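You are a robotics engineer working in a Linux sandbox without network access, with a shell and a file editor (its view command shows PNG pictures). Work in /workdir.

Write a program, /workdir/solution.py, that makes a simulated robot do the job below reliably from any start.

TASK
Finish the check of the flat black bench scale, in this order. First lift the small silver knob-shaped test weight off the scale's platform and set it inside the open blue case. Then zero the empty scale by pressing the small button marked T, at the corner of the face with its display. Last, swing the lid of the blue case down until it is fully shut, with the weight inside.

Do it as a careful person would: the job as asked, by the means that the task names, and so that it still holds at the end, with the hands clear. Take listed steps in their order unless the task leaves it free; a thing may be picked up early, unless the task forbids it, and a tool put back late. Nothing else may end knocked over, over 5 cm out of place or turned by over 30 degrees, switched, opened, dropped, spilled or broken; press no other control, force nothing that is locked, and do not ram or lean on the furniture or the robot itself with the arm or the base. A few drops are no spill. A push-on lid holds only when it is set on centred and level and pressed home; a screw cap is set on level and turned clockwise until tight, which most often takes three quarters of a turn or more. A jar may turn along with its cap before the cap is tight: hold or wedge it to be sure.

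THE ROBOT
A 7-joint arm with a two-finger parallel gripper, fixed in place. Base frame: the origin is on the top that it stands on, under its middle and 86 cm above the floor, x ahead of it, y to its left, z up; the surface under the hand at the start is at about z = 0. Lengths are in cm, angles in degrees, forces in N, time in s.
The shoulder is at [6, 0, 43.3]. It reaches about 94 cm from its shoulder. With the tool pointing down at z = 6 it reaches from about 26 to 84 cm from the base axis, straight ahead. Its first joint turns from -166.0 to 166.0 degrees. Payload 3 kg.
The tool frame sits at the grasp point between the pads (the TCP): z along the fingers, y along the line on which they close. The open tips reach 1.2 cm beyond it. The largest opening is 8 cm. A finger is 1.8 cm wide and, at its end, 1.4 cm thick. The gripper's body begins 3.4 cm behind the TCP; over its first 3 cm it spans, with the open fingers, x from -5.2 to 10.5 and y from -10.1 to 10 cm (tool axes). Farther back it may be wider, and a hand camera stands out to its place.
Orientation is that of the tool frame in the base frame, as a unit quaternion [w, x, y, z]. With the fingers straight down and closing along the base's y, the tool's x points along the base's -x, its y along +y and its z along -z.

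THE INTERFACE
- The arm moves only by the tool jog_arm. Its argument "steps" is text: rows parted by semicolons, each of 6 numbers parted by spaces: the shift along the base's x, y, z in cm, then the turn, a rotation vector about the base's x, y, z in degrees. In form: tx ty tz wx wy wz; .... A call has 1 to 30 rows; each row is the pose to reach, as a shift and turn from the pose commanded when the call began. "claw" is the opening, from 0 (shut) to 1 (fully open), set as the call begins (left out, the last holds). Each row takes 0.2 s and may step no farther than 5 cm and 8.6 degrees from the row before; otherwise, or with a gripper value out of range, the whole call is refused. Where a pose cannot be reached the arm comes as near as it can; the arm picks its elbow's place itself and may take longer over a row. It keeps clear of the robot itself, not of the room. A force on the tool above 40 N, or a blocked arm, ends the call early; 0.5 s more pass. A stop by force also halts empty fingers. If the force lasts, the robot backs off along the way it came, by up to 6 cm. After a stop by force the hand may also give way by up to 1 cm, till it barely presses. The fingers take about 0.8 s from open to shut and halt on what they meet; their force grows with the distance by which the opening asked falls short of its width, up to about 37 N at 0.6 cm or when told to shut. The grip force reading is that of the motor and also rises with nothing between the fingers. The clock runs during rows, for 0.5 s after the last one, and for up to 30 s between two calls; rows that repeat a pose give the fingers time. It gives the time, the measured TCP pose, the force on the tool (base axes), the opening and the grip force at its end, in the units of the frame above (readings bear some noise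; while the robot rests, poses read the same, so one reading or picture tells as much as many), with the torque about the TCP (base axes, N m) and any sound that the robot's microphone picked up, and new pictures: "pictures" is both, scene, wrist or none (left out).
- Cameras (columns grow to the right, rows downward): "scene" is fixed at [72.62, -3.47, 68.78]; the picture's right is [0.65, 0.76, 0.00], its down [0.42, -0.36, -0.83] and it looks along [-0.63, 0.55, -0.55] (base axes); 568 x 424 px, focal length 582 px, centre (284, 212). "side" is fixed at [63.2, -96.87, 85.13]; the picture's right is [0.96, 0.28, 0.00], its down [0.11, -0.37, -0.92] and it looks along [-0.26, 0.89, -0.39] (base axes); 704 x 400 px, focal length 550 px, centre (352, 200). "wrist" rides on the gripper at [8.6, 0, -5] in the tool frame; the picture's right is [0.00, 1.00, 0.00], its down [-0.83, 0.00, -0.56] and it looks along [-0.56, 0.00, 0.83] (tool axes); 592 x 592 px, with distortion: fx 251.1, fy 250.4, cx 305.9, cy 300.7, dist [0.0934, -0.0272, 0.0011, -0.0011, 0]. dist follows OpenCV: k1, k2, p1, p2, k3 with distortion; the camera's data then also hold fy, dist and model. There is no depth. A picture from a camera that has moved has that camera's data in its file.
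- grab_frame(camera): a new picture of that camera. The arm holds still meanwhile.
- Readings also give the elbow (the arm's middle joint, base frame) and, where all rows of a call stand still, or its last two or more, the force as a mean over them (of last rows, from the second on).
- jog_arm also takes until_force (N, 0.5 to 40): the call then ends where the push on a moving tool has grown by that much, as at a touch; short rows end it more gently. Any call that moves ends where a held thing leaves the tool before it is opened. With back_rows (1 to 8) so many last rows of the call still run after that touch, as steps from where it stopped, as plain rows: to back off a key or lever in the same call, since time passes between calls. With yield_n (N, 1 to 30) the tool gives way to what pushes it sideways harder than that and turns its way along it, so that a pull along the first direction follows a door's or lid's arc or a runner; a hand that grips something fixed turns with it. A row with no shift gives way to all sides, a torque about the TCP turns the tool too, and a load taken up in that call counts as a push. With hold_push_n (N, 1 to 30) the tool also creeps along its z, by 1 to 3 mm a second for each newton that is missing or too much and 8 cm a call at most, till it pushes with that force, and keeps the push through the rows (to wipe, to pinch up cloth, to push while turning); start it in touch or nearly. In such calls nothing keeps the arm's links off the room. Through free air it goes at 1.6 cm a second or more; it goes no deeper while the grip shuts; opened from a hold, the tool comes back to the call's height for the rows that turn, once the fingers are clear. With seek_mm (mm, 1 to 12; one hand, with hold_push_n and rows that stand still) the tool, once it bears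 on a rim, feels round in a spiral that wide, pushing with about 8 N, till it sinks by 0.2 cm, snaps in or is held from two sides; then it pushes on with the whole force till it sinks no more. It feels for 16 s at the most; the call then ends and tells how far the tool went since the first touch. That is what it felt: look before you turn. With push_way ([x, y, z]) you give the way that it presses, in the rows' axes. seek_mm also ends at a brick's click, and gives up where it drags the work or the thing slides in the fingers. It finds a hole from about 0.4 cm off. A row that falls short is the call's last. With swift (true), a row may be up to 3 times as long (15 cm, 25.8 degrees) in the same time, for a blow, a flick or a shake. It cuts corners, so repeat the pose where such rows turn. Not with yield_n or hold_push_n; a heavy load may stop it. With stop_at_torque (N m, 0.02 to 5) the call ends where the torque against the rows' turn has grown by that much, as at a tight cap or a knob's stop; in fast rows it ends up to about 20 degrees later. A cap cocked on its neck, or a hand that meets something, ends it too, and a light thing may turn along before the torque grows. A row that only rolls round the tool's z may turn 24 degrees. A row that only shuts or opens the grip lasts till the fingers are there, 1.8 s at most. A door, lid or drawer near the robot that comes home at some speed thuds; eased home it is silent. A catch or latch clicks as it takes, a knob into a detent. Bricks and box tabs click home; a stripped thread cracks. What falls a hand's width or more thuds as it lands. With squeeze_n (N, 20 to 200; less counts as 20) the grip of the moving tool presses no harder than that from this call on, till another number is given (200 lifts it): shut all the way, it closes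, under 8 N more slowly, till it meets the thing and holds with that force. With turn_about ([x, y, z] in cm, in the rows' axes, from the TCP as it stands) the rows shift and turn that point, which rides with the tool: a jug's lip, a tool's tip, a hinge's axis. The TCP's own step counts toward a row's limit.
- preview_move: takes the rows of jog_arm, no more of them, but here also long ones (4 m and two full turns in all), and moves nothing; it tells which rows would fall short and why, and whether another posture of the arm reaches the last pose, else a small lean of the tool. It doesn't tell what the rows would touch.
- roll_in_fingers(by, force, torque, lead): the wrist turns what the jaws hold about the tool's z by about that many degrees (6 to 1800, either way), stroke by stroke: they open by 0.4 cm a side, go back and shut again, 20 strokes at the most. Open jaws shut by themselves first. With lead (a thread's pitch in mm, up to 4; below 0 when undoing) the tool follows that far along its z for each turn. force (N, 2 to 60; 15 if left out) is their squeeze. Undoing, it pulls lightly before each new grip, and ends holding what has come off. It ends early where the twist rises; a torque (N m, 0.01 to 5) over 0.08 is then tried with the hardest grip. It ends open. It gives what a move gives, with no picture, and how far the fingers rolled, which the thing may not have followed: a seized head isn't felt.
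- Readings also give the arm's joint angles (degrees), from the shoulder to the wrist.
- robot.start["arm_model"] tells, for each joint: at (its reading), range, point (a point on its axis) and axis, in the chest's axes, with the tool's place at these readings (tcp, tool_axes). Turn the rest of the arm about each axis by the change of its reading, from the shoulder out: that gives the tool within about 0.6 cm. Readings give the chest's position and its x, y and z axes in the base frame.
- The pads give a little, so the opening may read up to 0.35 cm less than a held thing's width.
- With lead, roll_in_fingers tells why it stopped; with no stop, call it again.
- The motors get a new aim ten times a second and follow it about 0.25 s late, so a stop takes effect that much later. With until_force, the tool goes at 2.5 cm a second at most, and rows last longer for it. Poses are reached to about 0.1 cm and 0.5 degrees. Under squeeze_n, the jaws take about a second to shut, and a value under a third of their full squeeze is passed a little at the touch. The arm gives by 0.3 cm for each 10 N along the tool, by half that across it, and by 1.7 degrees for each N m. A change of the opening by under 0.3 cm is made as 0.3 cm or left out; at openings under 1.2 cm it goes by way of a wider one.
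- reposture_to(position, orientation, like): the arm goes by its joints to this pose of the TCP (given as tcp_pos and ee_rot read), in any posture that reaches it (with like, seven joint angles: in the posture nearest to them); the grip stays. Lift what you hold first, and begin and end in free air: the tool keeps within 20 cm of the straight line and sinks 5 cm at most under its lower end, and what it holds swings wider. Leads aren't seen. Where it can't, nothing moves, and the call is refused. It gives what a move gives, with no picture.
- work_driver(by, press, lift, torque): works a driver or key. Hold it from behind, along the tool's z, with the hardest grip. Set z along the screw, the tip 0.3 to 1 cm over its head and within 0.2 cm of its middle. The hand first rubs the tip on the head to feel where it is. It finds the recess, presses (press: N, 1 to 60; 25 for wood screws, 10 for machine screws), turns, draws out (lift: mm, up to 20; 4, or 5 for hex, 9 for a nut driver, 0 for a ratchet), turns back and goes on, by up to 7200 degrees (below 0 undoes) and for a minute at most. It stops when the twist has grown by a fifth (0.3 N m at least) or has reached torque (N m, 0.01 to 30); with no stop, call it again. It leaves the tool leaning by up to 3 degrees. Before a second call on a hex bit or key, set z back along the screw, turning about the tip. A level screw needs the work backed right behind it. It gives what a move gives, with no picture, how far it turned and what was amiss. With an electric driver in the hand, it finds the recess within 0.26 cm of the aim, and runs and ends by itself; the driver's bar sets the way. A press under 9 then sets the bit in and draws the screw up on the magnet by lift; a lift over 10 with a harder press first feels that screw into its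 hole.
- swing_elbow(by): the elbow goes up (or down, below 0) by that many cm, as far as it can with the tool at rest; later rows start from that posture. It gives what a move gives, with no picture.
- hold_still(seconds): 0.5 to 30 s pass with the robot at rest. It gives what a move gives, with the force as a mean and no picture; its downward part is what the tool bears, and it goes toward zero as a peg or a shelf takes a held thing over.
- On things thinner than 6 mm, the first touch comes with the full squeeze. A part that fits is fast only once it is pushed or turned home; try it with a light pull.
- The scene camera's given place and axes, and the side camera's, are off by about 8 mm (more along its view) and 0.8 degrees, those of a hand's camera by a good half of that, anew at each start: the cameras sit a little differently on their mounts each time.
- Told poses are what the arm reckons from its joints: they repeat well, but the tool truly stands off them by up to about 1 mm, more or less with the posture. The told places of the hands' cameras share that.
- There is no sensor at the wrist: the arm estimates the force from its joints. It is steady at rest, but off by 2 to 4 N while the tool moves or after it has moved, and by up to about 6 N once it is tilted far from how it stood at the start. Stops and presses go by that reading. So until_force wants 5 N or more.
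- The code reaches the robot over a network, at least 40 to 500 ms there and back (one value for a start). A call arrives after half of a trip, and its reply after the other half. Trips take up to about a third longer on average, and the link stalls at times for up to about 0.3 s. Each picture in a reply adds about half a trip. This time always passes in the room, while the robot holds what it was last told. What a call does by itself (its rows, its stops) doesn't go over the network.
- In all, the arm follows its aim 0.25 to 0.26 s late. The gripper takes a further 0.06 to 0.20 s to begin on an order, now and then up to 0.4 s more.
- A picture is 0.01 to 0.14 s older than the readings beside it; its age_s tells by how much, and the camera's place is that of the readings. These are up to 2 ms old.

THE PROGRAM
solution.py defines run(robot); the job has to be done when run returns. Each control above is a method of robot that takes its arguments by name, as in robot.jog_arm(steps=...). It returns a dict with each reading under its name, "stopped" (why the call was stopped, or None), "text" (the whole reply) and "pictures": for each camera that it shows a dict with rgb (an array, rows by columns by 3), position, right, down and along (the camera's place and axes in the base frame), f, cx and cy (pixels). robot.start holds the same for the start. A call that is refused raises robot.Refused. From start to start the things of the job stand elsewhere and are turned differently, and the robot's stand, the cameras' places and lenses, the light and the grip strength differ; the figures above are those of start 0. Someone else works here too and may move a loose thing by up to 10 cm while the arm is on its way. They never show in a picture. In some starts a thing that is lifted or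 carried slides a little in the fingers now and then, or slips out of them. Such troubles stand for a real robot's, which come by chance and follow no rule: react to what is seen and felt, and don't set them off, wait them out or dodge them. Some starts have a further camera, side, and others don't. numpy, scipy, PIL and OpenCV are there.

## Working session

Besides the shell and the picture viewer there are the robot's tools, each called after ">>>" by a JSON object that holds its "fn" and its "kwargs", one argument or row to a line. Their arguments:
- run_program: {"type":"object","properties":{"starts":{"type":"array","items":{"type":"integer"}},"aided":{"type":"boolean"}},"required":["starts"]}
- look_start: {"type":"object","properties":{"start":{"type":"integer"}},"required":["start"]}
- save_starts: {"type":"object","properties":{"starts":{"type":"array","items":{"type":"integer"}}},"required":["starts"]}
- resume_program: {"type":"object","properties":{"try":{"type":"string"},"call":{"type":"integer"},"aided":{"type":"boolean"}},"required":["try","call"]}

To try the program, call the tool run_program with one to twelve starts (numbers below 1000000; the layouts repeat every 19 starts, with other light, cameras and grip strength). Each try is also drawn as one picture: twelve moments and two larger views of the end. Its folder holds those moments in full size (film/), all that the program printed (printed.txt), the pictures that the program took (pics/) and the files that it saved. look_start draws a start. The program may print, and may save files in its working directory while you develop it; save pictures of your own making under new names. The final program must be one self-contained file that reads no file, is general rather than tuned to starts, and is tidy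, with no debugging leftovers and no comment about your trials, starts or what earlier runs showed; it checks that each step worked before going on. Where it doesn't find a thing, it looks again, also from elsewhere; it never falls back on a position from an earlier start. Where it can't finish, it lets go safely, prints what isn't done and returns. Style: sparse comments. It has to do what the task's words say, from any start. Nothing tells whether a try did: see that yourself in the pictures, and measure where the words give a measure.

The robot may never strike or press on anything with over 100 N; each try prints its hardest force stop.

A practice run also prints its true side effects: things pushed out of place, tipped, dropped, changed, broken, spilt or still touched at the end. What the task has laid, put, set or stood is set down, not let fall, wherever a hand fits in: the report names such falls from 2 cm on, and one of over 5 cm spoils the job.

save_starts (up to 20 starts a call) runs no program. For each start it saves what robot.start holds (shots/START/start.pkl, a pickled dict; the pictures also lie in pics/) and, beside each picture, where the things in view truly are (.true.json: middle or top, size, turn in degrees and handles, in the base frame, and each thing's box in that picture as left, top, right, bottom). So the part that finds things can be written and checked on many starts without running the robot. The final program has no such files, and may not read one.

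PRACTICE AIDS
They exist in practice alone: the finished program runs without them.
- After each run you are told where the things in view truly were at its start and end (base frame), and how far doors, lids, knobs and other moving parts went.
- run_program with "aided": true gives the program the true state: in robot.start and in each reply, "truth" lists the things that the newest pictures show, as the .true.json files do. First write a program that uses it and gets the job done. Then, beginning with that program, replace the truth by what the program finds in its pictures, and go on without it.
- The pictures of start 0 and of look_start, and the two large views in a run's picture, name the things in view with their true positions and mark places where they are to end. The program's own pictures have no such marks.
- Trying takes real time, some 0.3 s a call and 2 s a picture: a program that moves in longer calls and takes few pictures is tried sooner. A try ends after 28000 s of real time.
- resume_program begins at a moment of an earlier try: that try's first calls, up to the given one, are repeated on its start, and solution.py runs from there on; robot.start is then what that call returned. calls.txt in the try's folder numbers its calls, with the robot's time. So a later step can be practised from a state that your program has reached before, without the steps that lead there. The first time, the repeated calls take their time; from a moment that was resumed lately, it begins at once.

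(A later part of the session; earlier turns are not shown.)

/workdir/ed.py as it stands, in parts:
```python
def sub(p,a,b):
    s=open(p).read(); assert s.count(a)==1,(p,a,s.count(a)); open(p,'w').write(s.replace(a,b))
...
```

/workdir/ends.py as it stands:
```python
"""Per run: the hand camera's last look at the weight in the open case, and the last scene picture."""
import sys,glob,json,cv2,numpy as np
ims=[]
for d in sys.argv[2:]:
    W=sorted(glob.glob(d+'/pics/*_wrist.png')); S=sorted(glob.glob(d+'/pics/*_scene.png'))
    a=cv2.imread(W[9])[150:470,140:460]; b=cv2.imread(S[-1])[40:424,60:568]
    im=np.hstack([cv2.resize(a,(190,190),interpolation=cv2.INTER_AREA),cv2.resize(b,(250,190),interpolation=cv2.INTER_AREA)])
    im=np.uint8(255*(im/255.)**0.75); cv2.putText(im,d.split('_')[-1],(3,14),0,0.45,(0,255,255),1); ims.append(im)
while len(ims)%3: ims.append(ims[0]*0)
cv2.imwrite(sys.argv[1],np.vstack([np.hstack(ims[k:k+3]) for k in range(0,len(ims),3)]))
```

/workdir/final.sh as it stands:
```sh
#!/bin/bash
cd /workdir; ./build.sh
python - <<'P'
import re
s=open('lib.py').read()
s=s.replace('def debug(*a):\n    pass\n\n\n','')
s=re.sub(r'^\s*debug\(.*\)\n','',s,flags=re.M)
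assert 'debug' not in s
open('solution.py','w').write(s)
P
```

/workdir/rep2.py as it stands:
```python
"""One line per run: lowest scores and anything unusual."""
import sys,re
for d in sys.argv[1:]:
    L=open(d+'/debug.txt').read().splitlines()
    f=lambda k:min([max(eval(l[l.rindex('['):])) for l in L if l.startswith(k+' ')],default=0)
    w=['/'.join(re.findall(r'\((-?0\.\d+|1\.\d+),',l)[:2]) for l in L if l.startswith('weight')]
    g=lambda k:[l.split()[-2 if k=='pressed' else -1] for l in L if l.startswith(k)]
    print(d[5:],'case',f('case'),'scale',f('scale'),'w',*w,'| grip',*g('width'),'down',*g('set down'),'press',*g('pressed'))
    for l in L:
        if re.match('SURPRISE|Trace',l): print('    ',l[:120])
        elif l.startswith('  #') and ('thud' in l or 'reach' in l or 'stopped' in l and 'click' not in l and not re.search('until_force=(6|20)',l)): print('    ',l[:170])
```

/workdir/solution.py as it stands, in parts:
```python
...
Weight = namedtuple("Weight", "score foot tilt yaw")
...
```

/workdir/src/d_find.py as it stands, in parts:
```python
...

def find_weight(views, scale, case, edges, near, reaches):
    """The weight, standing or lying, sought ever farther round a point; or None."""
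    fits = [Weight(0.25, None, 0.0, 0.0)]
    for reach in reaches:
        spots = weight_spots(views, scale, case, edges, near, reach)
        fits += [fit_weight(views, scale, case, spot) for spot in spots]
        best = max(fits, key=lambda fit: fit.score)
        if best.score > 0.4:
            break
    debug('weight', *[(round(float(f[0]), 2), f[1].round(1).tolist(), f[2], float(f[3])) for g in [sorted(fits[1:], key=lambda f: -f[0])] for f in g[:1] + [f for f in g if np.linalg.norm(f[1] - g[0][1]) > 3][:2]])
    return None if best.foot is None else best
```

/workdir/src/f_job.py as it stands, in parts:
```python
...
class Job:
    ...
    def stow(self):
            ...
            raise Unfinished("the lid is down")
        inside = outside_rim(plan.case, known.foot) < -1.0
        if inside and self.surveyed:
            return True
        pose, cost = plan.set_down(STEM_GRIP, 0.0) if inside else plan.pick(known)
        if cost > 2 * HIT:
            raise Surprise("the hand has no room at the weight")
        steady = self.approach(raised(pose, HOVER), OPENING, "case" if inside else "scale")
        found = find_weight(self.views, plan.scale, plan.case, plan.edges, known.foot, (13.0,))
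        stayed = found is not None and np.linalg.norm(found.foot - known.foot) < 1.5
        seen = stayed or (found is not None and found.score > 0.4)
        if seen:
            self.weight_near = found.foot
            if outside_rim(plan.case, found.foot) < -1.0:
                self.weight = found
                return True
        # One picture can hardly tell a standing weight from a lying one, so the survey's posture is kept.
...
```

```bash
cd /workdir && python rep2.py runs/027_* | cut -c1-260; for s in 155 157 152; do echo == $s; grep -E 'TRUE cabinet|HOOK|SURPRISE|^weight|^refit|^width|^set down|^pick' runs/027_start$s/debug.txt | awk '/TRUE/{l=$0;next}{if(l)print l;l="";print}' | cut -c1-170; done
```

```text
027_start141 case 0.7 scale 0.86 w 0.8/0.22 0.66/0.18 0.52/0.23 0.41/0.15 0.49/0.18 0.54/0.22 | grip 1.32 1.30 down 0.03 press -0.20 -0.02
     SURPRISE the weight did not arrive over the case
027_start152 case 0.61 scale 0.86 w 0.61/0.2 0.43/0.19 0.37/0.23 0.4/0.23 0.37/0.17 0.38/0.16 | grip 1.15 3.35 down 0.05 press -0.20 -0.01
     SURPRISE the weight did not arrive over the case
027_start153 case 0.61 scale 0.89 w 0.95/0.21 0.66/0.2 0.61/0.28 0.46/0.19 0.57/0.18 0.58/0.26 | grip 1.31 1.31 down 0.08 press -0.19 0.00
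     SURPRISE the weight did not arrive over the case
027_start154 case 0.68 scale 0.85 w 0.85/0.21 0.75/0.2 0.57/0.16 0.52/0.18 0.55/0.16 0.56/0.21 | grip 1.31 1.29 down -0.02 press -0.18 -0.04
     SURPRISE the weight did not arrive over the case
027_start155 case 0.62 scale 0.76 w 0.86/0.22 0.59/0.25 0.4/0.29 0.35/0.25 0.23/0.13 0.26/0.23 0.23/0.13 0.32/0.31 0.16/0.15 0.26/0.23 | grip 1.28 3.10 down 0.03 press -0.11 -0.03
     SURPRISE the weight did not arrive over the case
     SURPRISE the weight was not where it had been
     SURPRISE the weight was not where it had been
     SURPRISE the weight was not where it had been
027_start156 case 0.63 scale 0.88 w 0.71/0.2 0.4/0.21 0.71/0.2 0.52/0.17 0.57/0.18 0.56/0.21 | grip 1.17 down 0.23 press -0.19 -0.04
     SURPRISE the weight was not where it had been
027_start157 case 0.67 scale 0.88 w 0.86/0.21 0.69/0.23 0.29/0.23 0.23/0.2 0.51/0.29 0.43/0.2 0.65/0.17 0.65/0.18 | grip 1.16 0.00 1.16 down 0.03 press -0.10 -0.02
     SURPRISE the weight did not arrive over the case
     SURPRISE the weight was not gripped
027_start158 case 0.64 scale 0.82 w 0.96/0.23 0.63/0.26 0.55/0.29 0.67/0.2 | grip 1.29 down press -0.22 -0.06
     SURPRISE the weight did not arrive over the case
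== 155
      TRUE cabinet knob ([22.2, 40.3, 3.2], None, 0, -44.0)
HOOK mode drop_edge
weight (0.86, [22.1, 40.4, 1.8], 0.0, 0.0) (0.22, [26.0, 30.7, 0.0], 115.0, 340.0) (0.2, [17.5, 28.8, 1.8], 0.0, 0.0)
pick [22.06 40.37  4.25 60.    0.   -8.  ] place (array([ 39.03,  52.28,   2.85, 193.11,   0.  ,  -8.  ]), np.float64(1.9416798224710528)) 4.16
weight (0.59, [22.3, 40.4, 1.8], 0.0, 0.0) (0.25, [18.9, 28.1, 1.8], 115.0, 160.0) (0.19, [29.1, 28.9, 0.0], 115.0, 240.0)
refit Weight(score=np.float64(0.5904556998038231), foot=array([22.26, 40.37,  1.8 ]), tilt=0.0, yaw=0.0)
width 1.28
      TRUE cabinet knob ([30.4, 34.5, 1.2], None, 115, -143.0)
HOOK dropped
SURPRISE the weight did not arrive over the case
weight (0.4, [29.6, 34.9, 0.0], 115.0, 340.0) (0.29, [45.4, 57.3, 0.0], 115.0, 120.0) (0.27, [44.8, 28.3, 0.0], 0.0, 0.0)
pick [ 29.59  34.91   1.55 120.     0.    -8.  ] place (array([ 39.02,  52.29,   1.95, 193.07,   0.  ,  -8.  ]), np.float64(5.7326979137544924)) 16.20
weight (0.35, [30.9, 34.1, 0.0], 115.0, 140.0) (0.25, [27.6, 36.7, 1.8], 115.0, 100.0) (0.18, [17.7, 28.5, 1.8], 0.0, 0.0)
refit Weight(score=np.float64(0.20020388870540604), foot=array([29.79, 34.81,  0.  ]), tilt=115.0, yaw=np.float64(340.0))
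width 3.10
      TRUE cabinet knob ([39.5, 52.7, 1.6], None, 114, -70.0)
set down 3.10 0.03
      TRUE cabinet knob ([39.5, 52.7, 1.6], None, 115, -70.0)
weight (0.23, [39.8, 53.2, 0.4], 115.0, 260.0) (0.13, [35.2, 43.5, 0.0], 115.0, 120.0) (0.12, [52.6, 50.7, 0.0], 0.0, 0.0)
refit Weight(score=np.float64(0.11876851916467854), foot=array([39.82, 52.78,  0.4 ]), tilt=115.0, yaw=np.float64(340.0))
SURPRISE the weight was not where it had been
weight (0.26, [39.1, 52.1, 0.4], 115.0, 40.0) (0.23, [26.6, 30.8, 0.0], 115.0, 0.0) (0.23, [45.9, 29.7, 0.0], 0.0, 0.0)
weight (0.23, [39.8, 53.2, 0.4], 115.0, 260.0) (0.13, [35.3, 43.5, 0.0], 115.0, 120.0) (0.13, [52.1, 51.6, 0.0], 115.0, 220.0)
refit Weight(score=np.float64(0.1623752776055013), foot=array([38.82, 52.68,  0.4 ]), tilt=115.0, yaw=np.float64(40.0))
SURPRISE the weight was not where it had been
weight (0.32, [43.7, 27.8, 0.0], 115.0, 220.0) (0.31, [39.4, 53.2, 0.4], 0.0, 0.0) (0.31, [39.4, 53.2, 0.4], 0.0, 0.0)
pick [43.72 27.78  1.55 45.    0.   -8.  ] place (array([ 39.02,  52.29,   1.95, 193.04,   0.  ,  -8.  ]), np.float64(5.735484790324914)) 8.35
weight (0.16, [40.1, 23.3, 0.0], 115.0, 220.0) (0.15, [30.3, 27.1, 0.0], 115.0, 80.0) (0.1, [32.3, 26.5, 0.0], 115.0, 340.0)
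refit Weight(score=np.float64(0.08269529423981468), foot=array([42.32, 28.98,  0.  ]), tilt=115.0, yaw=np.float64(220.0))
SURPRISE the weight was not where it had been
weight (0.26, [39.7, 53.4, 0.4], 115.0, 240.0) (0.23, [46.6, 48.6, 0.4], 115.0, 0.0) (0.23, [45.1, 28.5, 0.0], 0.0, 0.0)
== 157
      TRUE cabinet knob ([23.3, 33.5, 3.2], None, 0, 131.0)
HOOK mode drop_edge
weight (0.86, [23.1, 33.3, 1.8], 0.0, 0.0) (0.21, [31.0, 27.7, 0.0], 115.0, 340.0) (0.21, [21.8, 23.8, 1.8], 115.0, 140.0)
pick [23.13 33.31  4.25 75.    0.   -8.  ] place (array([ 35.73,  52.99,   2.85, 241.36,   0.  ,  -8.  ]), np.float64(1.0089640197293996)) 3.60
weight (0.69, [23.2, 33.4, 1.8], 0.0, 0.0) (0.23, [32.9, 24.3, 0.0], 0.0, 0.0) (0.21, [29.9, 26.9, 0.0], 115.0, 0.0)
refit Weight(score=np.float64(0.6972003315511104), foot=array([23.23, 33.41,  1.8 ]), tilt=0.0, yaw=0.0)
      TRUE cabinet knob ([23.3, 33.4, 3.2], None, 0, 134.0)
width 1.16
      TRUE cabinet knob ([10.5, 45.9, 2.1], None, 50, 131.0)
HOOK dropped
SURPRISE the weight did not arrive over the case
weight (0.29, [11.2, 45.0, 1.8], 115.0, 140.0) (0.23, [25.7, 42.9, 1.8], 115.0, 140.0) (0.23, [30.5, 34.6, 1.8], 0.0, 0.0)
pick [ 11.22  45.04   3.35 135.     0.    -8.  ] place (array([ 35.73,  52.98,   1.95, 241.48,   0.  ,  -8.  ]), np.float64(3.8877954091743026)) 6.59
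weight (0.23, [9.8, 46.4, 0.0], 0.0, 0.0) (0.2, [12.9, 41.7, 1.8], 115.0, 80.0) (0.19, [19.1, 49.3, 1.8], 115.0, 100.0)
refit Weight(score=np.float64(0.22862511175078154), foot=array([ 9.82, 43.54,  1.8 ]), tilt=115.0, yaw=np.float64(140.0))
      TRUE cabinet knob ([9.4, 45.6, 1.4], None, 0, 126.0)
width 0.00
SURPRISE the weight was not gripped
weight (0.51, [9.2, 45.6, 0.0], 0.0, 0.0) (0.29, [24.9, 43.7, 1.8], 115.0, 140.0) (0.26, [10.8, 43.6, 1.8], 0.0, 0.0)
pick [  9.22  45.64   2.45 135.     0.    -8.  ] place (array([ 35.7 ,  53.  ,   2.85, 241.39,   0.  ,  -8.  ]), np.float64(1.0089640197293386)) 3.45
weight (0.43, [9.3, 45.8, 0.0], 0.0, 0.0) (0.2, [19.1, 49.2, 1.8], 115.0, 120.0) (0.18, [8.6, 43.1, 1.8], 115.0, 160.0)
refit Weight(score=np.float64(0.38692606834958965), foot=array([ 9.42, 45.74,  0.  ]), tilt=0.0, yaw=0.0)
      TRUE cabinet knob ([9.5, 45.7, 1.4], None, 1, 137.0)
width 1.16
      TRUE cabinet knob ([35.7, 53.0, 1.8], None, 1, -117.0)
set down 1.16 0.03
      TRUE cabinet knob ([35.8, 53.0, 1.8], None, 0, -117.0)
weight (0.65, [35.6, 52.7, 0.4], 0.0, 0.0) (0.17, [47.3, 53.9, 0.0], 115.0, 120.0) (0.16, [43.4, 54.0, 0.4], 115.0, 160.0)
weight (0.65, [35.6, 52.7, 0.4], 0.0, 0.0) (0.18, [47.2, 53.9, 0.0], 115.0, 120.0) (0.17, [28.2, 60.0, 0.4], 115.0, 80.0)
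== 152
      TRUE cabinet knob ([7.8, 45.7, 3.2], None, 0, 87.0)
HOOK mode drop_table
weight (0.61, [7.6, 45.6, 1.8], 0.0, 0.0) (0.2, [18.3, 28.0, 1.8], 115.0, 160.0) (0.17, [26.2, 48.3, 0.0], 115.0, 160.0)
pick [ 7.64 45.64  4.25 90.    0.   -8.  ] place (array([ 33.44,  58.13,   2.85, 187.02,   0.  ,  -8.  ]), np.float64(1.4450411552225564)) 3.23
weight (0.43, [7.8, 45.7, 1.8], 0.0, 0.0) (0.19, [5.0, 40.9, 1.8], 115.0, 120.0) (0.16, [20.9, 45.3, 1.8], 115.0, 220.0)
refit Weight(score=np.float64(0.4265688072740789), foot=array([ 7.84, 45.74,  1.8 ]), tilt=0.0, yaw=0.0)
      TRUE cabinet knob ([7.9, 45.7, 3.2], None, 0, 89.0)
width 1.15
      TRUE cabinet knob ([30.7, 42.9, 1.2], None, 115, 159.0)
HOOK dropped
SURPRISE the weight did not arrive over the case
weight (0.37, [30.0, 42.5, 0.0], 115.0, 0.0) (0.23, [41.4, 51.8, 0.0], 115.0, 0.0) (0.22, [41.4, 50.8, 0.0], 115.0, 0.0)
pick [ 29.96  42.5    1.55  75.     0.   -16.  ] place (array([ 33.8 ,  55.17,   1.95, 174.98,   0.  , -16.  ]), np.float64(6.075278717644029)) 18.32
weight (0.4, [29.9, 42.7, 0.0], 115.0, 100.0) (0.23, [27.1, 38.0, 1.8], 0.0, 0.0) (0.18, [28.5, 40.4, 1.8], 115.0, 40.0)
refit Weight(score=np.float64(0.20272226253809542), foot=array([29.66, 42.6 ,  0.  ]), tilt=115.0, yaw=np.float64(0.0))
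      TRUE cabinet knob ([30.1, 43.0, 1.2], None, 115, 162.0)
width 3.35
      TRUE cabinet knob ([33.5, 55.6, 1.6], None, 117, -100.0)
set down 3.35 0.05
      TRUE cabinet knob ([33.4, 55.4, 1.6], None, 115, -98.0)
weight (0.37, [33.6, 55.4, 0.4], 0.0, 0.0) (0.17, [43.6, 58.7, 0.0], 115.0, 100.0) (0.08, [39.6, 48.8, 0.4], 115.0, 140.0)
weight (0.38, [33.8, 54.6, 0.4], 115.0, 120.0) (0.16, [43.4, 59.5, 0.0], 0.0, 0.0) (0.08, [39.5, 48.7, 0.4], 115.0, 100.0)
```

```bash
cd /workdir && export OMP_NUM_THREADS=1 OPENBLAS_NUM_THREADS=1 && python - <<'P'
from ed import *
p='src/d_find.py'
sub(p,'def find_weight(views, scale, case, edges, near, reaches):','def find_weight(views, scale, case, edges, near, reaches, least=0.25):')
sub(p,'fits = [Weight(0.25, None, 0.0, 0.0)]','fits = [Weight(least, None, 0.0, 0.0)]')
sub('src/f_job.py','known.foot, (13.0,))','known.foot, (13.0,), least=0.2)')
P
./final.sh; grep -nE '.{121,}' solution.py; grep -n -i debug solution.py; python -m pyflakes solution.py 2>&1 | head; python -c "import solution"; wc -l solution.py; grep -n '#' solution.py; cp solution.py v/final1.py; md5sum solution.py
```

```text
python3.13: No module named pyflakes
1361 solution.py
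22:# Shapes in each thing's own frame. A section is (height, half length, half width, corner radius).
42:# The foot is the point on the ground under the middle of the weight's head.
119:# The arm as spheres (x, y, z, radius), in the frames of links 2 to 6 and of the tool.
138:# The robot's own plate, and the post on it.
1181:            # What has moved while the hand was in the air is not for the hand to undo.
1223:        # One picture can hardly tell a standing weight from a lying one, so the survey's posture is kept.
1353:    # The weight is checked once more before the lid hides it; if it had to be fetched again, so is the zero.
eaf2f964490756d7cc30b705666d6c8f  solution.py
```

>>> {"fn": "run_program", "kwargs": {
  "starts": [159,160,161,162,163,164,165,166,167,168,169,170]
}}

```text
start 159: the program ran to its end; ended at 143 s after 70 calls; force stops 0; side effects: none; picture: runs/028_start159/film.png
truly, at the start (base frame, cm): cabinet knob middle [28.0, 20.7, 3.2], turned 35.0 degrees; lunch box top [57.7, 23.1, 0.4], turned -97.0 degrees; tint scale tare button middle [39.8, 3.9, 1.9], slid to -0.0 (shut 0.0, open 0.2); lunch box lid middle [68.8, 21.7, 11.0], turned to 105.0 degrees (shut 0.0, open 105.0); electrical tape roll middle [35.0, -5.0, 1.0], turned 180.0 degrees; tint scale middle [34.3, 12.5, 0.9], turned 0.0 degrees; lunch box middle [57.7, 23.1, 2.2], turned -97.0 degrees
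truly, at the end (base frame, cm): tint scale tare button middle [39.8, 3.9, 1.9], slid to -0.0 (shut 0.0, open 0.2); lunch box lid middle [56.7, 23.3, 6.7], turned to -0.0 degrees (shut 0.0, open 105.0); tint scale middle [34.3, 12.5, 0.9], turned 0.0 degrees; lunch box middle [57.0, 23.3, 2.2], turned -100.0 degrees; electrical tape roll middle [35.0, -5.0, 1.0], turned 180.0 degrees
truly, parts that move: tint scale tare button slides from 0 (shut) to 2 (open) mm: -0 at the start, -0 to 1.6 on the way, -0 at the end; lunch box lid turns from 0 (shut) to 105 (open) degrees: 105 at the start, -0 to 105 on the way, -0 at the end

start 160: the program ran to its end; ended at 126 s after 59 calls; force stops 0; side effects: none; picture: runs/028_start160/film.png
truly, at the start (base frame, cm): cabinet knob middle [25.8, 35.1, 3.2], turned 149.0 degrees; lunch box top [34.2, 54.7, 0.4], turned 6.0 degrees; tint scale tare button middle [28.9, 34.5, 1.9], slid to -0.0 (shut 0.0, open 0.2); lunch box lid middle [33.0, 65.9, 11.0], turned to 105.0 degrees (shut 0.0, open 105.0); lunch box middle [34.2, 54.7, 2.2], turned 6.0 degrees; tint scale middle [19.0, 36.7, 0.9], turned 45.0 degrees; electrical tape roll middle [31.8, 24.8, 1.0], turned -135.0 degrees
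truly, at the end (base frame, cm): tint scale tare button middle [28.9, 34.5, 1.9], slid to -0.0 (shut 0.0, open 0.2); lunch box lid middle [34.3, 54.5, 6.7], turned to -0.0 degrees (shut 0.0, open 105.0); tint scale middle [19.0, 36.7, 0.9], turned 45.0 degrees; lunch box middle [34.3, 54.8, 2.2], turned 6.0 degrees; electrical tape roll middle [31.8, 24.8, 1.0], turned -135.0 degrees
truly, parts that move: tint scale tare button slides from 0 (shut) to 2 (open) mm: -0 at the start, -0 to 1.6 on the way, -0 at the end; lunch box lid turns from 0 (shut) to 105 (open) degrees: 105 at the start, -0 to 105 on the way, -0 at the end

start 161: the program ran to its end; ended at 157 s after 72 calls; force stops 0; side effects: none; picture: runs/028_start161/film.png
truly, at the start (base frame, cm): cabinet knob middle [8.6, 37.3, 3.2], turned -66.0 degrees; lunch box top [43.7, 48.4, 0.4], turned -40.0 degrees; tint scale tare button middle [25.4, 38.0, 1.9], slid to -0.0 (shut 0.0, open 0.2); lunch box lid middle [50.8, 57.0, 11.0], turned to 105.0 degrees (shut 0.0, open 105.0)
truly, at the end (base frame, cm): tint scale tare button middle [25.4, 38.0, 1.9], slid to -0.0 (shut 0.0, open 0.2); lunch box lid middle [43.0, 47.5, 6.7], turned to -0.0 degrees (shut 0.0, open 105.0); tint scale middle [15.4, 40.2, 0.9], turned 45.0 degrees; electrical tape roll middle [28.3, 28.3, 1.0], turned -135.0 degrees; lunch box middle [43.1, 47.7, 2.2], turned -40.0 degrees
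truly, parts that move: tint scale tare button slides from 0 (shut) to 2 (open) mm: -0 at the start, -0 to 1.6 on the way, -0 at the end; lunch box lid turns from 0 (shut) to 105 (open) degrees: 105 at the start, -0 to 105 on the way, -0 at the end

start 162: the program ran to its end; ended at 150 s after 61 calls; force stops 0; side effects: none; picture: runs/028_start162/film.png
truly, at the start (base frame, cm): cabinet knob middle [16.7, 44.6, 3.2], turned -9.0 degrees; lunch box top [37.5, 47.5, 0.4], turned -66.0 degrees; tint scale tare button middle [28.9, 34.5, 1.9], slid to -0.0 (shut 0.0, open 0.2); lunch box lid middle [47.8, 52.0, 11.0], turned to 105.0 degrees (shut 0.0, open 105.0)
truly, at the end (base frame, cm): tint scale tare button middle [28.9, 34.5, 1.9], slid to -0.0 (shut 0.0, open 0.2); lunch box lid middle [37.3, 47.4, 6.7], turned to -0.0 degrees (shut 0.0, open 105.0); tint scale middle [19.0, 36.7, 0.9], turned 45.0 degrees; lunch box middle [37.6, 47.5, 2.2], turned -67.0 degrees; electrical tape roll middle [31.8, 24.8, 1.0], turned -135.0 degrees
truly, parts that move: tint scale tare button slides from 0 (shut) to 2 (open) mm: -0 at the start, -0 to 1.6 on the way, -0 at the end; lunch box lid turns from 0 (shut) to 105 (open) degrees: 105 at the start, -0 to 105 on the way, -0 at the end

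start 163: the program ran to its end; ended at 154 s after 67 calls; force stops 0; side effects: none; picture: runs/028_start163/film.png
truly, at the start (base frame, cm): cabinet knob middle [11.4, 40.0, 3.2], turned -28.0 degrees; tint scale tare button middle [25.4, 38.0, 1.9], slid to -0.0 (shut 0.0, open 0.2); lunch box lid middle [39.7, 34.0, 11.0], turned to 105.0 degrees (shut 0.0, open 105.0); electrical tape roll middle [28.3, 28.3, 1.0], turned -135.0 degrees
truly, at the end (base frame, cm): tint scale tare button middle [25.4, 38.0, 1.9], slid to -0.0 (shut 0.0, open 0.2); lunch box lid middle [46.2, 43.5, 6.7], turned to -0.0 degrees (shut 0.0, open 105.0); tint scale middle [15.4, 40.2, 0.9], turned 45.0 degrees; electrical tape roll middle [28.3, 28.3, 1.0], turned -135.0 degrees; lunch box middle [46.0, 43.2, 2.2], turned 146.0 degrees
truly, parts that move: tint scale tare button slides from 0 (shut) to 2 (open) mm: -0 at the start, -0 to 1.7 on the way, -0 at the end; lunch box lid turns from 0 (shut) to 105 (open) degrees: 105 at the start, -0 to 105 on the way, -0 at the end

start 164: the program ran to its end; ended at 131 s after 61 calls; force stops 0; side effects: none; picture: runs/028_start164/film.png
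truly, at the start (base frame, cm): cabinet knob middle [20.9, 39.1, 3.2], turned -146.0 degrees; lunch box top [26.7, 61.8, 0.4], turned -108.0 degrees; tint scale tare button middle [25.4, 38.0, 1.9], slid to -0.0 (shut 0.0, open 0.2); lunch box lid middle [37.3, 58.3, 11.0], turned to 105.0 degrees (shut 0.0, open 105.0); tint scale middle [15.4, 40.2, 0.9], turned 45.0 degrees
truly, at the end (base frame, cm): tint scale tare button middle [25.4, 38.0, 1.9], slid to -0.0 (shut 0.0, open 0.2); lunch box lid middle [26.5, 62.0, 6.7], turned to -0.0 degrees (shut 0.0, open 105.0); tint scale middle [15.4, 40.2, 0.9], turned 45.0 degrees; lunch box middle [26.7, 61.9, 2.2], turned -108.0 degrees; electrical tape roll middle [28.3, 28.3, 1.0], turned -135.0 degrees
truly, parts that move: tint scale tare button slides from 0 (shut) to 2 (open) mm: -0 at the start, -0 to 1.6 on the way, -0 at the end; lunch box lid turns from 0 (shut) to 105 (open) degrees: 105 at the start, -0 to 105 on the way, -0 at the end

start 165: the program ran to its end; ended at 156 s after 71 calls; force stops 0; side effects: none; picture: runs/028_start165/film.png
truly, at the start (base frame, cm): cabinet knob middle [10.2, 41.1, 3.2], turned 88.0 degrees; lunch box top [24.4, 60.5, 0.4], turned -51.0 degrees; tint scale tare button middle [25.4, 30.9, 1.9], slid to -0.0 (shut 0.0, open 0.2); lunch box lid middle [33.1, 67.5, 11.0], turned to 105.0 degrees (shut 0.0, open 105.0); electrical tape roll middle [28.3, 21.2, 1.0], turned -135.0 degrees
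truly, at the end (base frame, cm): tint scale tare button middle [25.4, 30.9, 1.9], slid to -0.0 (shut 0.0, open 0.2); lunch box lid middle [23.7, 59.9, 6.7], turned to -0.0 degrees (shut 0.0, open 105.0); tint scale middle [15.4, 33.1, 0.9], turned 45.0 degrees; lunch box middle [23.9, 60.1, 2.2], turned -51.0 degrees; electrical tape roll middle [28.3, 21.2, 1.0], turned -135.0 degrees
truly, parts that move: tint scale tare button slides from 0 (shut) to 2 (open) mm: -0 at the start, -0 to 1.5 on the way, -0 at the end; lunch box lid turns from 0 (shut) to 105 (open) degrees: 105 at the start, -0 to 105 on the way, -0 at the end

start 166: the program ran to its end; ended at 173 s after 67 calls; force stops 0; side effects: none; picture: runs/028_start166/film.png
truly, at the start (base frame, cm): cabinet knob middle [21.1, 40.9, 3.2], turned 40.0 degrees; lunch box top [31.9, 62.2, 0.4], turned 116.0 degrees; tint scale tare button middle [25.4, 38.0, 1.9], slid to -0.0 (shut 0.0, open 0.2); lunch box lid middle [21.9, 57.2, 11.0], turned to 105.0 degrees (shut 0.0, open 105.0); electrical tape roll middle [28.3, 28.3, 1.0], turned -135.0 degrees
truly, at the end (base frame, cm): tint scale tare button middle [25.4, 38.0, 1.9], slid to -0.0 (shut 0.0, open 0.2); lunch box lid middle [32.2, 62.3, 6.7], turned to -0.0 degrees (shut 0.0, open 105.0); tint scale middle [15.4, 40.2, 0.9], turned 45.0 degrees; lunch box middle [31.9, 62.2, 2.2], turned 116.0 degrees; electrical tape roll middle [28.3, 28.3, 1.0], turned -135.0 degrees
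truly, parts that move: tint scale tare button slides from 0 (shut) to 2 (open) mm: -0 at the start, -0 to 1.6 on the way, -0 at the end; lunch box lid turns from 0 (shut) to 105 (open) degrees: 105 at the start, -0 to 105 on the way, -0 at the end

start 167: the program ran to its end; ended at 131 s after 61 calls; force stops 0; side effects: none; picture: runs/028_start167/film.png
truly, at the start (base frame, cm): cabinet knob middle [19.5, 37.8, 3.2], turned -131.0 degrees; lunch box top [39.9, 52.6, 0.4], turned 26.0 degrees; tint scale tare button middle [25.4, 38.0, 1.9], slid to -0.0 (shut 0.0, open 0.2); lunch box lid middle [35.0, 62.7, 11.0], turned to 105.0 degrees (shut 0.0, open 105.0); tint scale middle [15.4, 40.2, 0.9], turned 45.0 degrees
truly, at the end (base frame, cm): tint scale tare button middle [25.4, 38.0, 1.9], slid to -0.0 (shut 0.0, open 0.2); lunch box lid middle [40.0, 52.4, 6.7], turned to -0.0 degrees (shut 0.0, open 105.0); tint scale middle [15.4, 40.2, 0.9], turned 45.0 degrees; lunch box middle [39.9, 52.6, 2.2], turned 26.0 degrees; electrical tape roll middle [28.3, 28.3, 1.0], turned -135.0 degrees
truly, parts that move: tint scale tare button slides from 0 (shut) to 2 (open) mm: -0 at the start, -0 to 1.5 on the way, -0 at the end; lunch box lid turns from 0 (shut) to 105 (open) degrees: 105 at the start, -0 to 105 on the way, -0 at the end

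start 168: the program ran to its end; ended at 175 s after 66 calls; force stops 0; side effects: none; picture: runs/028_start168/film.png
truly, at the start (base frame, cm): cabinet knob middle [21.7, 42.1, 3.2], turned -53.0 degrees; lunch box top [45.3, 47.0, 0.4], turned 136.0 degrees; tint scale tare button middle [28.9, 34.5, 1.9], slid to -0.0 (shut 0.0, open 0.2); lunch box lid middle [37.6, 39.0, 11.0], turned to 105.0 degrees (shut 0.0, open 105.0); tint scale middle [19.0, 36.7, 0.9], turned 45.0 degrees
truly, at the end (base frame, cm): tint scale tare button middle [28.9, 34.5, 1.9], slid to -0.0 (shut 0.0, open 0.2); lunch box lid middle [45.5, 47.3, 6.7], turned to -0.0 degrees (shut 0.0, open 105.0); tint scale middle [19.0, 36.7, 0.9], turned 45.0 degrees; electrical tape roll middle [31.8, 24.8, 1.0], turned -135.0 degrees; lunch box middle [45.4, 47.1, 2.2], turned 136.0 degrees
truly, parts that move: tint scale tare button slides from 0 (shut) to 2 (open) mm: -0 at the start, -0 to 1.6 on the way, -0 at the end; lunch box lid turns from 0 (shut) to 105 (open) degrees: 105 at the start, -0 to 105 on the way, -0 at the end

start 169: the program ran to its end; ended at 130 s after 61 calls; force stops 0; side effects: none; picture: runs/028_start169/film.png
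truly, at the start (base frame, cm): cabinet knob middle [20.9, 29.9, 3.2], turned 172.0 degrees; lunch box top [47.9, 42.5, 0.4], turned 23.0 degrees; tint scale tare button middle [28.9, 34.5, 1.9], slid to -0.0 (shut 0.0, open 0.2); lunch box lid middle [43.5, 52.8, 11.0], turned to 105.0 degrees (shut 0.0, open 105.0); tint scale middle [19.0, 36.7, 0.9], turned 45.0 degrees
truly, at the end (base frame, cm): tint scale tare button middle [28.9, 34.5, 1.9], slid to -0.0 (shut 0.0, open 0.2); lunch box lid middle [48.0, 42.3, 6.7], turned to -0.0 degrees (shut 0.0, open 105.0); tint scale middle [19.0, 36.7, 0.9], turned 45.0 degrees; electrical tape roll middle [31.8, 24.8, 1.0], turned -135.0 degrees; lunch box middle [47.9, 42.5, 2.2], turned 23.0 degrees
truly, parts that move: tint scale tare button slides from 0 (shut) to 2 (open) mm: -0 at the start, -0 to 1.6 on the way, -0 at the end; lunch box lid turns from 0 (shut) to 105 (open) degrees: 105 at the start, -0 to 105 on the way, -0 at the end

start 170: the program ran to its end; ended at 151 s after 67 calls; force stops 0; side effects: none; picture: runs/028_start170/film.png
truly, at the start (base frame, cm): cabinet knob middle [18.5, 35.6, 3.2], turned 147.0 degrees; lunch box top [24.5, 60.7, 0.4], turned 152.0 degrees; tint scale tare button middle [25.4, 30.9, 1.9], slid to -0.0 (shut 0.0, open 0.2); lunch box lid middle [19.3, 50.9, 11.0], turned to 105.0 degrees (shut 0.0, open 105.0); tint scale middle [15.4, 33.1, 0.9], turned 45.0 degrees
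truly, at the end (base frame, cm): tint scale tare button middle [25.4, 30.9, 1.9], slid to -0.0 (shut 0.0, open 0.2); lunch box lid middle [24.7, 61.0, 6.7], turned to -0.0 degrees (shut 0.0, open 105.0); tint scale middle [15.4, 33.1, 0.9], turned 45.0 degrees; lunch box middle [24.6, 60.8, 2.2], turned 152.0 degrees; electrical tape roll middle [28.3, 21.2, 1.0], turned -135.0 degrees
truly, parts that move: tint scale tare button slides from 0 (shut) to 2 (open) mm: -0 at the start, -0 to 1.6 on the way, -0 at the end; lunch box lid turns from 0 (shut) to 105 (open) degrees: 105 at the start, -0 to 105 on the way, -0 at the end
```

```bash
cd /workdir && python ends.py v/t.png runs/028_* && cat runs/028_*/printed.txt | head
```

```text
(no output)
```

View /workdir/v/t.png

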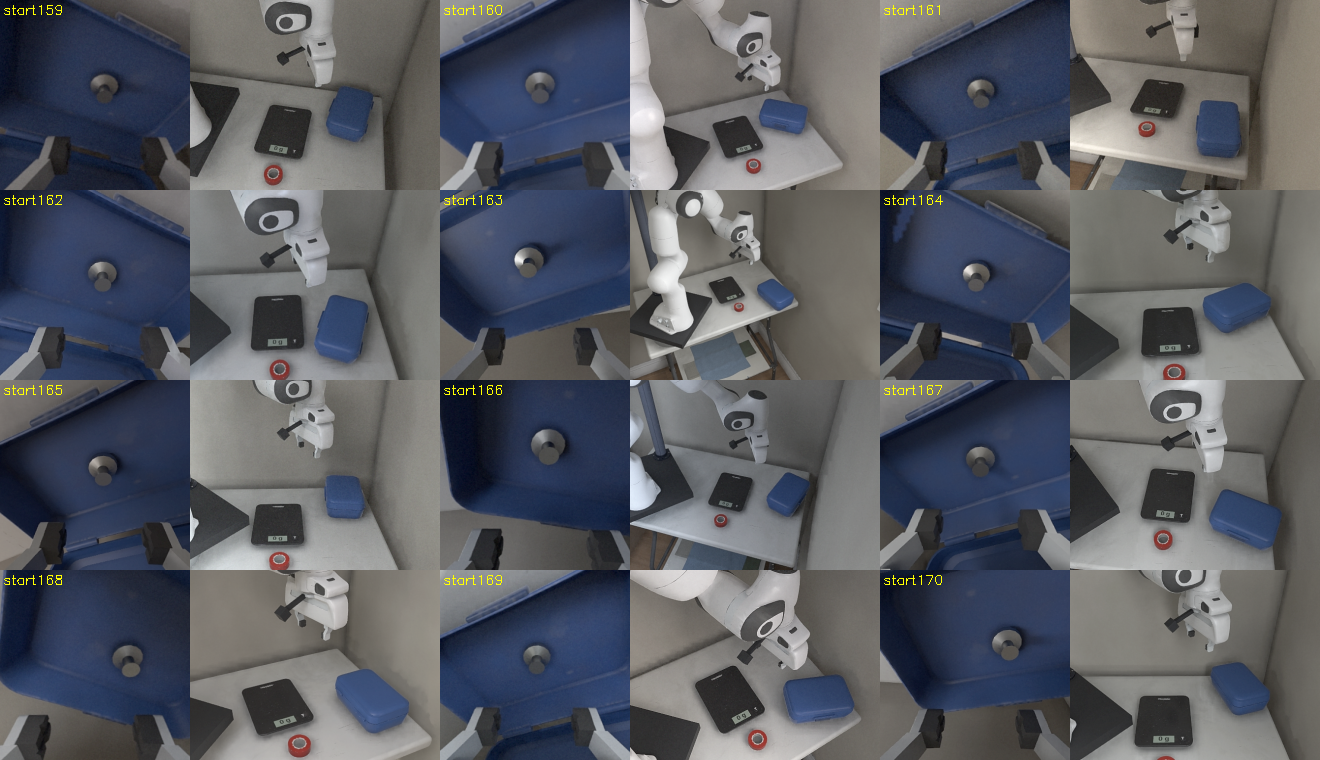

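>>> {"fn": "run_program", "kwargs": {
  "starts": [171,172,173,174,175,176,177,40417,250006,513377,777001,999983]
}}

```text
start 171: the program ran to its end; ended at 153 s after 64 calls; force stops 0; side effects: none; picture: runs/029_start171/film.png
truly, at the start (base frame, cm): cabinet knob middle [7.8, 45.7, 3.2], turned 87.0 degrees; lunch box top [33.4, 58.3, 0.4], turned 97.0 degrees; tint scale tare button middle [25.4, 38.0, 1.9], slid to -0.0 (shut 0.0, open 0.2); lunch box lid middle [22.3, 56.9, 11.0], turned to 105.0 degrees (shut 0.0, open 105.0); tint scale middle [15.4, 40.2, 0.9], turned 45.0 degrees; electrical tape roll middle [28.3, 28.3, 1.0], turned -135.0 degrees; lunch box middle [33.4, 58.3, 2.2], turned 97.0 degrees
truly, at the end (base frame, cm): tint scale tare button middle [25.4, 38.0, 1.9], slid to -0.0 (shut 0.0, open 0.2); lunch box lid middle [33.7, 58.4, 6.7], turned to -0.0 degrees (shut 0.0, open 105.0); tint scale middle [15.4, 40.2, 0.9], turned 45.0 degrees; lunch box middle [33.4, 58.3, 2.2], turned 97.0 degrees; electrical tape roll middle [28.3, 28.3, 1.0], turned -135.0 degrees
truly, parts that move: tint scale tare button slides from 0 (shut) to 2 (open) mm: -0 at the start, -0 to 1.6 on the way, -0 at the end; lunch box lid turns from 0 (shut) to 105 (open) degrees: 105 at the start, -0 to 105 on the way, -0 at the end

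start 172: the program ran to its end; ended at 139 s after 70 calls; force stops 0; side effects: none; picture: runs/029_start172/film.png
truly, at the start (base frame, cm): cabinet knob middle [9.6, 37.3, 3.2], turned 162.0 degrees; lunch box top [31.0, 52.9, 0.4], turned -48.0 degrees; tint scale tare button middle [28.9, 34.5, 1.9], slid to -0.0 (shut 0.0, open 0.2); lunch box lid middle [39.3, 60.4, 11.0], turned to 105.0 degrees (shut 0.0, open 105.0); tint scale middle [19.0, 36.7, 0.9], turned 45.0 degrees; electrical tape roll middle [31.8, 24.8, 1.0], turned -135.0 degrees; lunch box middle [31.0, 52.9, 2.2], turned -48.0 degrees
truly, at the end (base frame, cm): tint scale tare button middle [28.9, 34.5, 1.9], slid to -0.0 (shut 0.0, open 0.2); lunch box lid middle [30.5, 52.6, 6.7], turned to -0.0 degrees (shut 0.0, open 105.0); tint scale middle [19.0, 36.7, 0.9], turned 45.0 degrees; lunch box middle [30.7, 52.8, 2.2], turned -49.0 degrees; electrical tape roll middle [31.8, 24.8, 1.0], turned -135.0 degrees
truly, parts that move: tint scale tare button slides from 0 (shut) to 2 (open) mm: -0 at the start, -0 to 1.6 on the way, -0 at the end; lunch box lid turns from 0 (shut) to 105 (open) degrees: 105 at the start, -0 to 105 on the way, -0 at the end

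start 173: the program ran to its end; ended at 144 s after 60 calls; force stops 0; side effects: none; picture: runs/029_start173/film.png
truly, at the start (base frame, cm): cabinet knob middle [19.8, 31.4, 3.2], turned -51.0 degrees; lunch box top [39.5, 47.9, 0.4], turned 47.0 degrees; tint scale tare button middle [25.4, 30.9, 1.9], slid to -0.0 (shut 0.0, open 0.2); lunch box lid middle [31.4, 55.6, 11.0], turned to 105.0 degrees (shut 0.0, open 105.0); tint scale middle [15.4, 33.1, 0.9], turned 45.0 degrees; electrical tape roll middle [28.3, 21.2, 1.0], turned -135.0 degrees; lunch box middle [39.5, 47.9, 2.2], turned 47.0 degrees
truly, at the end (base frame, cm): tint scale tare button middle [25.4, 30.9, 1.9], slid to -0.0 (shut 0.0, open 0.2); lunch box lid middle [39.7, 47.7, 6.7], turned to -0.0 degrees (shut 0.0, open 105.0); tint scale middle [15.4, 33.1, 0.9], turned 45.0 degrees; lunch box middle [39.5, 47.9, 2.2], turned 47.0 degrees; electrical tape roll middle [28.3, 21.2, 1.0], turned -135.0 degrees
truly, parts that move: tint scale tare button slides from 0 (shut) to 2 (open) mm: -0 at the start, -0 to 1.5 on the way, -0 at the end; lunch box lid turns from 0 (shut) to 105 (open) degrees: 105 at the start, -0 to 105 on the way, -0 at the end

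start 174: the program ran to its end; ended at 157 s after 66 calls; force stops 0; side effects: none; picture: runs/029_start174/film.png
truly, at the start (base frame, cm): cabinet knob middle [22.2, 40.3, 3.2], turned -44.0 degrees; lunch box top [37.7, 55.1, 0.4], turned 115.0 degrees; tint scale tare button middle [25.4, 38.0, 1.9], slid to -0.0 (shut 0.0, open 0.2); lunch box lid middle [27.6, 50.3, 11.0], turned to 105.0 degrees (shut 0.0, open 105.0); electrical tape roll middle [28.3, 28.3, 1.0], turned -135.0 degrees; tint scale middle [15.4, 40.2, 0.9], turned 45.0 degrees; lunch box middle [37.7, 55.1, 2.2], turned 115.0 degrees
truly, at the end (base frame, cm): tint scale tare button middle [25.4, 38.0, 1.9], slid to -0.0 (shut 0.0, open 0.2); lunch box lid middle [37.9, 55.3, 6.7], turned to -0.0 degrees (shut 0.0, open 105.0); tint scale middle [15.4, 40.2, 0.9], turned 45.0 degrees; lunch box middle [37.7, 55.1, 2.2], turned 115.0 degrees; electrical tape roll middle [28.3, 28.3, 1.0], turned -135.0 degrees
truly, parts that move: tint scale tare button slides from 0 (shut) to 2 (open) mm: -0 at the start, -0 to 1.5 on the way, -0 at the end; lunch box lid turns from 0 (shut) to 105 (open) degrees: 105 at the start, -0 to 105 on the way, -0 at the end

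start 175: the program ran to its end; ended at 134 s after 61 calls; force stops 0; side effects: none; picture: runs/029_start175/film.png
truly, at the start (base frame, cm): cabinet knob middle [20.4, 44.9, 3.2], turned 10.0 degrees; tint scale tare button middle [25.4, 38.0, 1.9], slid to -0.0 (shut 0.0, open 0.2); lunch box lid middle [39.1, 59.7, 11.0], turned to 105.0 degrees (shut 0.0, open 105.0); electrical tape roll middle [28.3, 28.3, 1.0], turned -135.0 degrees
truly, at the end (base frame, cm): tint scale tare button middle [25.4, 38.0, 1.9], slid to -0.0 (shut 0.0, open 0.2); lunch box lid middle [28.2, 63.1, 6.7], turned to -0.0 degrees (shut 0.0, open 105.0); tint scale middle [15.4, 40.2, 0.9], turned 45.0 degrees; lunch box middle [28.4, 63.0, 2.2], turned -107.0 degrees; electrical tape roll middle [28.3, 28.3, 1.0], turned -135.0 degrees
truly, parts that move: tint scale tare button slides from 0 (shut) to 2 (open) mm: -0 at the start, -0 to 1.6 on the way, -0 at the end; lunch box lid turns from 0 (shut) to 105 (open) degrees: 105 at the start, -0 to 105 on the way, -0 at the end

start 176: the program ran to its end; ended at 173 s after 64 calls; force stops 0; side effects: none; picture: runs/029_start176/film.png
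truly, at the start (base frame, cm): cabinet knob middle [23.3, 33.4, 3.2], turned 131.0 degrees; lunch box top [35.7, 53.1, 0.4], turned 175.0 degrees; tint scale tare button middle [28.9, 34.5, 1.9], slid to -0.0 (shut 0.0, open 0.2); lunch box lid middle [34.8, 42.0, 11.0], turned to 105.0 degrees (shut 0.0, open 105.0); tint scale middle [19.0, 36.6, 0.9], turned 45.0 degrees; lunch box middle [35.7, 53.1, 2.2], turned 175.0 degrees; electrical tape roll middle [31.8, 24.7, 1.0], turned -135.0 degrees
truly, at the end (base frame, cm): tint scale tare button middle [28.9, 34.5, 1.9], slid to -0.0 (shut 0.0, open 0.2); lunch box lid middle [35.8, 53.4, 6.7], turned to -0.0 degrees (shut 0.0, open 105.0); tint scale middle [19.0, 36.6, 0.9], turned 45.0 degrees; lunch box middle [35.7, 53.1, 2.2], turned 175.0 degrees; electrical tape roll middle [31.8, 24.7, 1.0], turned -135.0 degrees
truly, parts that move: tint scale tare button slides from 0 (shut) to 2 (open) mm: -0 at the start, -0 to 1.7 on the way, -0 at the end; lunch box lid turns from 0 (shut) to 105 (open) degrees: 105 at the start, -0 to 105 on the way, -0 at the end

start 177: the program ran to its end; ended at 147 s after 65 calls; force stops 0; side effects: none; picture: runs/029_start177/film.png
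truly, at the start (base frame, cm): cabinet knob middle [14.4, 36.5, 3.2], turned 53.0 degrees; lunch box top [39.4, 53.1, 0.4], turned 135.0 degrees; tint scale tare button middle [25.4, 38.0, 1.9], slid to -0.0 (shut 0.0, open 0.2); lunch box lid middle [31.5, 45.2, 11.0], turned to 105.0 degrees (shut 0.0, open 105.0); tint scale middle [15.4, 40.2, 0.9], turned 45.0 degrees
truly, at the end (base frame, cm): tint scale tare button middle [25.4, 38.0, 1.9], slid to -0.0 (shut 0.0, open 0.2); lunch box lid middle [39.6, 53.4, 6.7], turned to -0.0 degrees (shut 0.0, open 105.0); tint scale middle [15.4, 40.2, 0.9], turned 45.0 degrees; lunch box middle [39.4, 53.2, 2.2], turned 135.0 degrees; electrical tape roll middle [28.3, 28.3, 1.0], turned -135.0 degrees
truly, parts that move: tint scale tare button slides from 0 (shut) to 2 (open) mm: -0 at the start, -0 to 1.6 on the way, -0 at the end; lunch box lid turns from 0 (shut) to 105 (open) degrees: 105 at the start, -0 to 105 on the way, -0 at the end

start 40417: the program ran to its end; ended at 132 s after 60 calls; force stops 0; side effects: none; picture: runs/029_start40417/film.png
truly, at the start (base frame, cm): cabinet knob middle [20.4, 44.9, 3.2], turned 10.0 degrees; lunch box top [28.4, 62.9, 0.4], turned -107.0 degrees; tint scale tare button middle [25.4, 38.0, 1.9], slid to -0.0 (shut 0.0, open 0.2); lunch box lid middle [39.1, 59.7, 11.0], turned to 105.0 degrees (shut 0.0, open 105.0)
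truly, at the end (base frame, cm): tint scale tare button middle [25.4, 38.0, 1.9], slid to -0.0 (shut 0.0, open 0.2); lunch box lid middle [28.2, 63.1, 6.7], turned to -0.0 degrees (shut 0.0, open 105.0); tint scale middle [15.4, 40.2, 0.9], turned 45.0 degrees; lunch box middle [28.4, 63.0, 2.2], turned -107.0 degrees; electrical tape roll middle [28.3, 28.3, 1.0], turned -135.0 degrees
truly, parts that move: tint scale tare button slides from 0 (shut) to 2 (open) mm: -0 at the start, -0 to 1.6 on the way, -0 at the end; lunch box lid turns from 0 (shut) to 105 (open) degrees: 105 at the start, -0 to 105 on the way, -0 at the end

start 250006: the program ran to its end; ended at 127 s after 60 calls; force stops 0; side effects: none; picture: runs/029_start250006/film.png
truly, at the start (base frame, cm): cabinet knob middle [20.4, 44.9, 3.2], turned 10.0 degrees; lunch box top [28.4, 62.9, 0.4], turned -107.0 degrees; tint scale tare button middle [25.4, 38.0, 1.9], slid to -0.0 (shut 0.0, open 0.2); lunch box lid middle [39.1, 59.7, 11.0], turned to 105.0 degrees (shut 0.0, open 105.0); tint scale middle [15.4, 40.2, 0.9], turned 45.0 degrees; electrical tape roll middle [28.3, 28.3, 1.0], turned -135.0 degrees
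truly, at the end (base frame, cm): tint scale tare button middle [25.4, 38.0, 1.9], slid to -0.0 (shut 0.0, open 0.2); lunch box lid middle [28.2, 63.1, 6.7], turned to -0.0 degrees (shut 0.0, open 105.0); tint scale middle [15.4, 40.2, 0.9], turned 45.0 degrees; lunch box middle [28.4, 63.0, 2.2], turned -107.0 degrees; electrical tape roll middle [28.3, 28.3, 1.0], turned -135.0 degrees
truly, parts that move: tint scale tare button slides from 0 (shut) to 2 (open) mm: -0 at the start, -0 to 1.6 on the way, -0 at the end; lunch box lid turns from 0 (shut) to 105 (open) degrees: 105 at the start, -0 to 105 on the way, -0 at the end

start 513377: the program ran to its end; ended at 167 s after 64 calls; force stops 0; side effects: none; picture: runs/029_start513377/film.png
truly, at the start (base frame, cm): cabinet knob middle [21.7, 42.1, 3.2], turned -53.0 degrees; lunch box top [45.3, 47.0, 0.4], turned 136.0 degrees; tint scale tare button middle [28.9, 34.5, 1.9], slid to -0.0 (shut 0.0, open 0.2); lunch box lid middle [37.6, 39.0, 11.0], turned to 105.0 degrees (shut 0.0, open 105.0); tint scale middle [19.0, 36.7, 0.9], turned 45.0 degrees; lunch box middle [45.3, 47.0, 2.2], turned 136.0 degrees; electrical tape roll middle [31.8, 24.8, 1.0], turned -135.0 degrees
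truly, at the end (base frame, cm): tint scale tare button middle [28.9, 34.5, 1.9], slid to -0.0 (shut 0.0, open 0.2); lunch box lid middle [45.5, 47.2, 6.7], turned to -0.0 degrees (shut 0.0, open 105.0); tint scale middle [19.0, 36.7, 0.9], turned 45.0 degrees; electrical tape roll middle [31.8, 24.8, 1.0], turned -135.0 degrees; lunch box middle [45.3, 47.0, 2.2], turned 136.0 degrees
truly, parts that move: tint scale tare button slides from 0 (shut) to 2 (open) mm: -0 at the start, -0 to 1.5 on the way, -0 at the end; lunch box lid turns from 0 (shut) to 105 (open) degrees: 105 at the start, -0 to 105 on the way, -0 at the end

start 777001: the program ran to its end; ended at 128 s after 61 calls; force stops 0; side effects: none; picture: runs/029_start777001/film.png
truly, at the start (base frame, cm): cabinet knob middle [19.5, 37.8, 3.2], turned -131.0 degrees; lunch box top [39.9, 52.6, 0.4], turned 26.0 degrees; tint scale tare button middle [25.4, 38.0, 1.9], slid to -0.0 (shut 0.0, open 0.2); lunch box lid middle [35.0, 62.7, 11.0], turned to 105.0 degrees (shut 0.0, open 105.0); tint scale middle [15.4, 40.2, 0.9], turned 45.0 degrees; electrical tape roll middle [28.3, 28.3, 1.0], turned -135.0 degrees; lunch box middle [39.9, 52.6, 2.2], turned 26.0 degrees
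truly, at the end (base frame, cm): tint scale tare button middle [25.4, 38.0, 1.9], slid to -0.0 (shut 0.0, open 0.2); lunch box lid middle [40.0, 52.4, 6.7], turned to -0.0 degrees (shut 0.0, open 105.0); tint scale middle [15.4, 40.2, 0.9], turned 45.0 degrees; lunch box middle [39.9, 52.7, 2.2], turned 26.0 degrees; electrical tape roll middle [28.3, 28.3, 1.0], turned -135.0 degrees
truly, parts that move: tint scale tare button slides from 0 (shut) to 2 (open) mm: -0 at the start, -0 to 1.7 on the way, -0 at the end; lunch box lid turns from 0 (shut) to 105 (open) degrees: 105 at the start, -0 to 105 on the way, -0 at the end

start 999983: the program ran to its end; ended at 146 s after 71 calls; force stops 0; side effects: none; picture: runs/029_start999983/film.png
truly, at the start (base frame, cm): cabinet knob middle [10.2, 41.1, 3.2], turned 88.0 degrees; lunch box top [24.4, 60.5, 0.4], turned -51.0 degrees; tint scale tare button middle [25.4, 30.9, 1.9], slid to -0.0 (shut 0.0, open 0.2); lunch box lid middle [33.1, 67.5, 11.0], turned to 105.0 degrees (shut 0.0, open 105.0)
truly, at the end (base frame, cm): tint scale tare button middle [25.4, 30.9, 1.9], slid to -0.0 (shut 0.0, open 0.2); lunch box lid middle [23.5, 59.9, 6.7], turned to -0.0 degrees (shut 0.0, open 105.0); tint scale middle [15.4, 33.1, 0.9], turned 45.0 degrees; lunch box middle [23.7, 60.0, 2.2], turned -52.0 degrees; electrical tape roll middle [28.3, 21.2, 1.0], turned -135.0 degrees
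truly, parts that move: tint scale tare button slides from 0 (shut) to 2 (open) mm: -0 at the start, -0 to 1.6 on the way, -0 at the end; lunch box lid turns from 0 (shut) to 105 (open) degrees: 105 at the start, -0 to 105 on the way, -0 at the end
```

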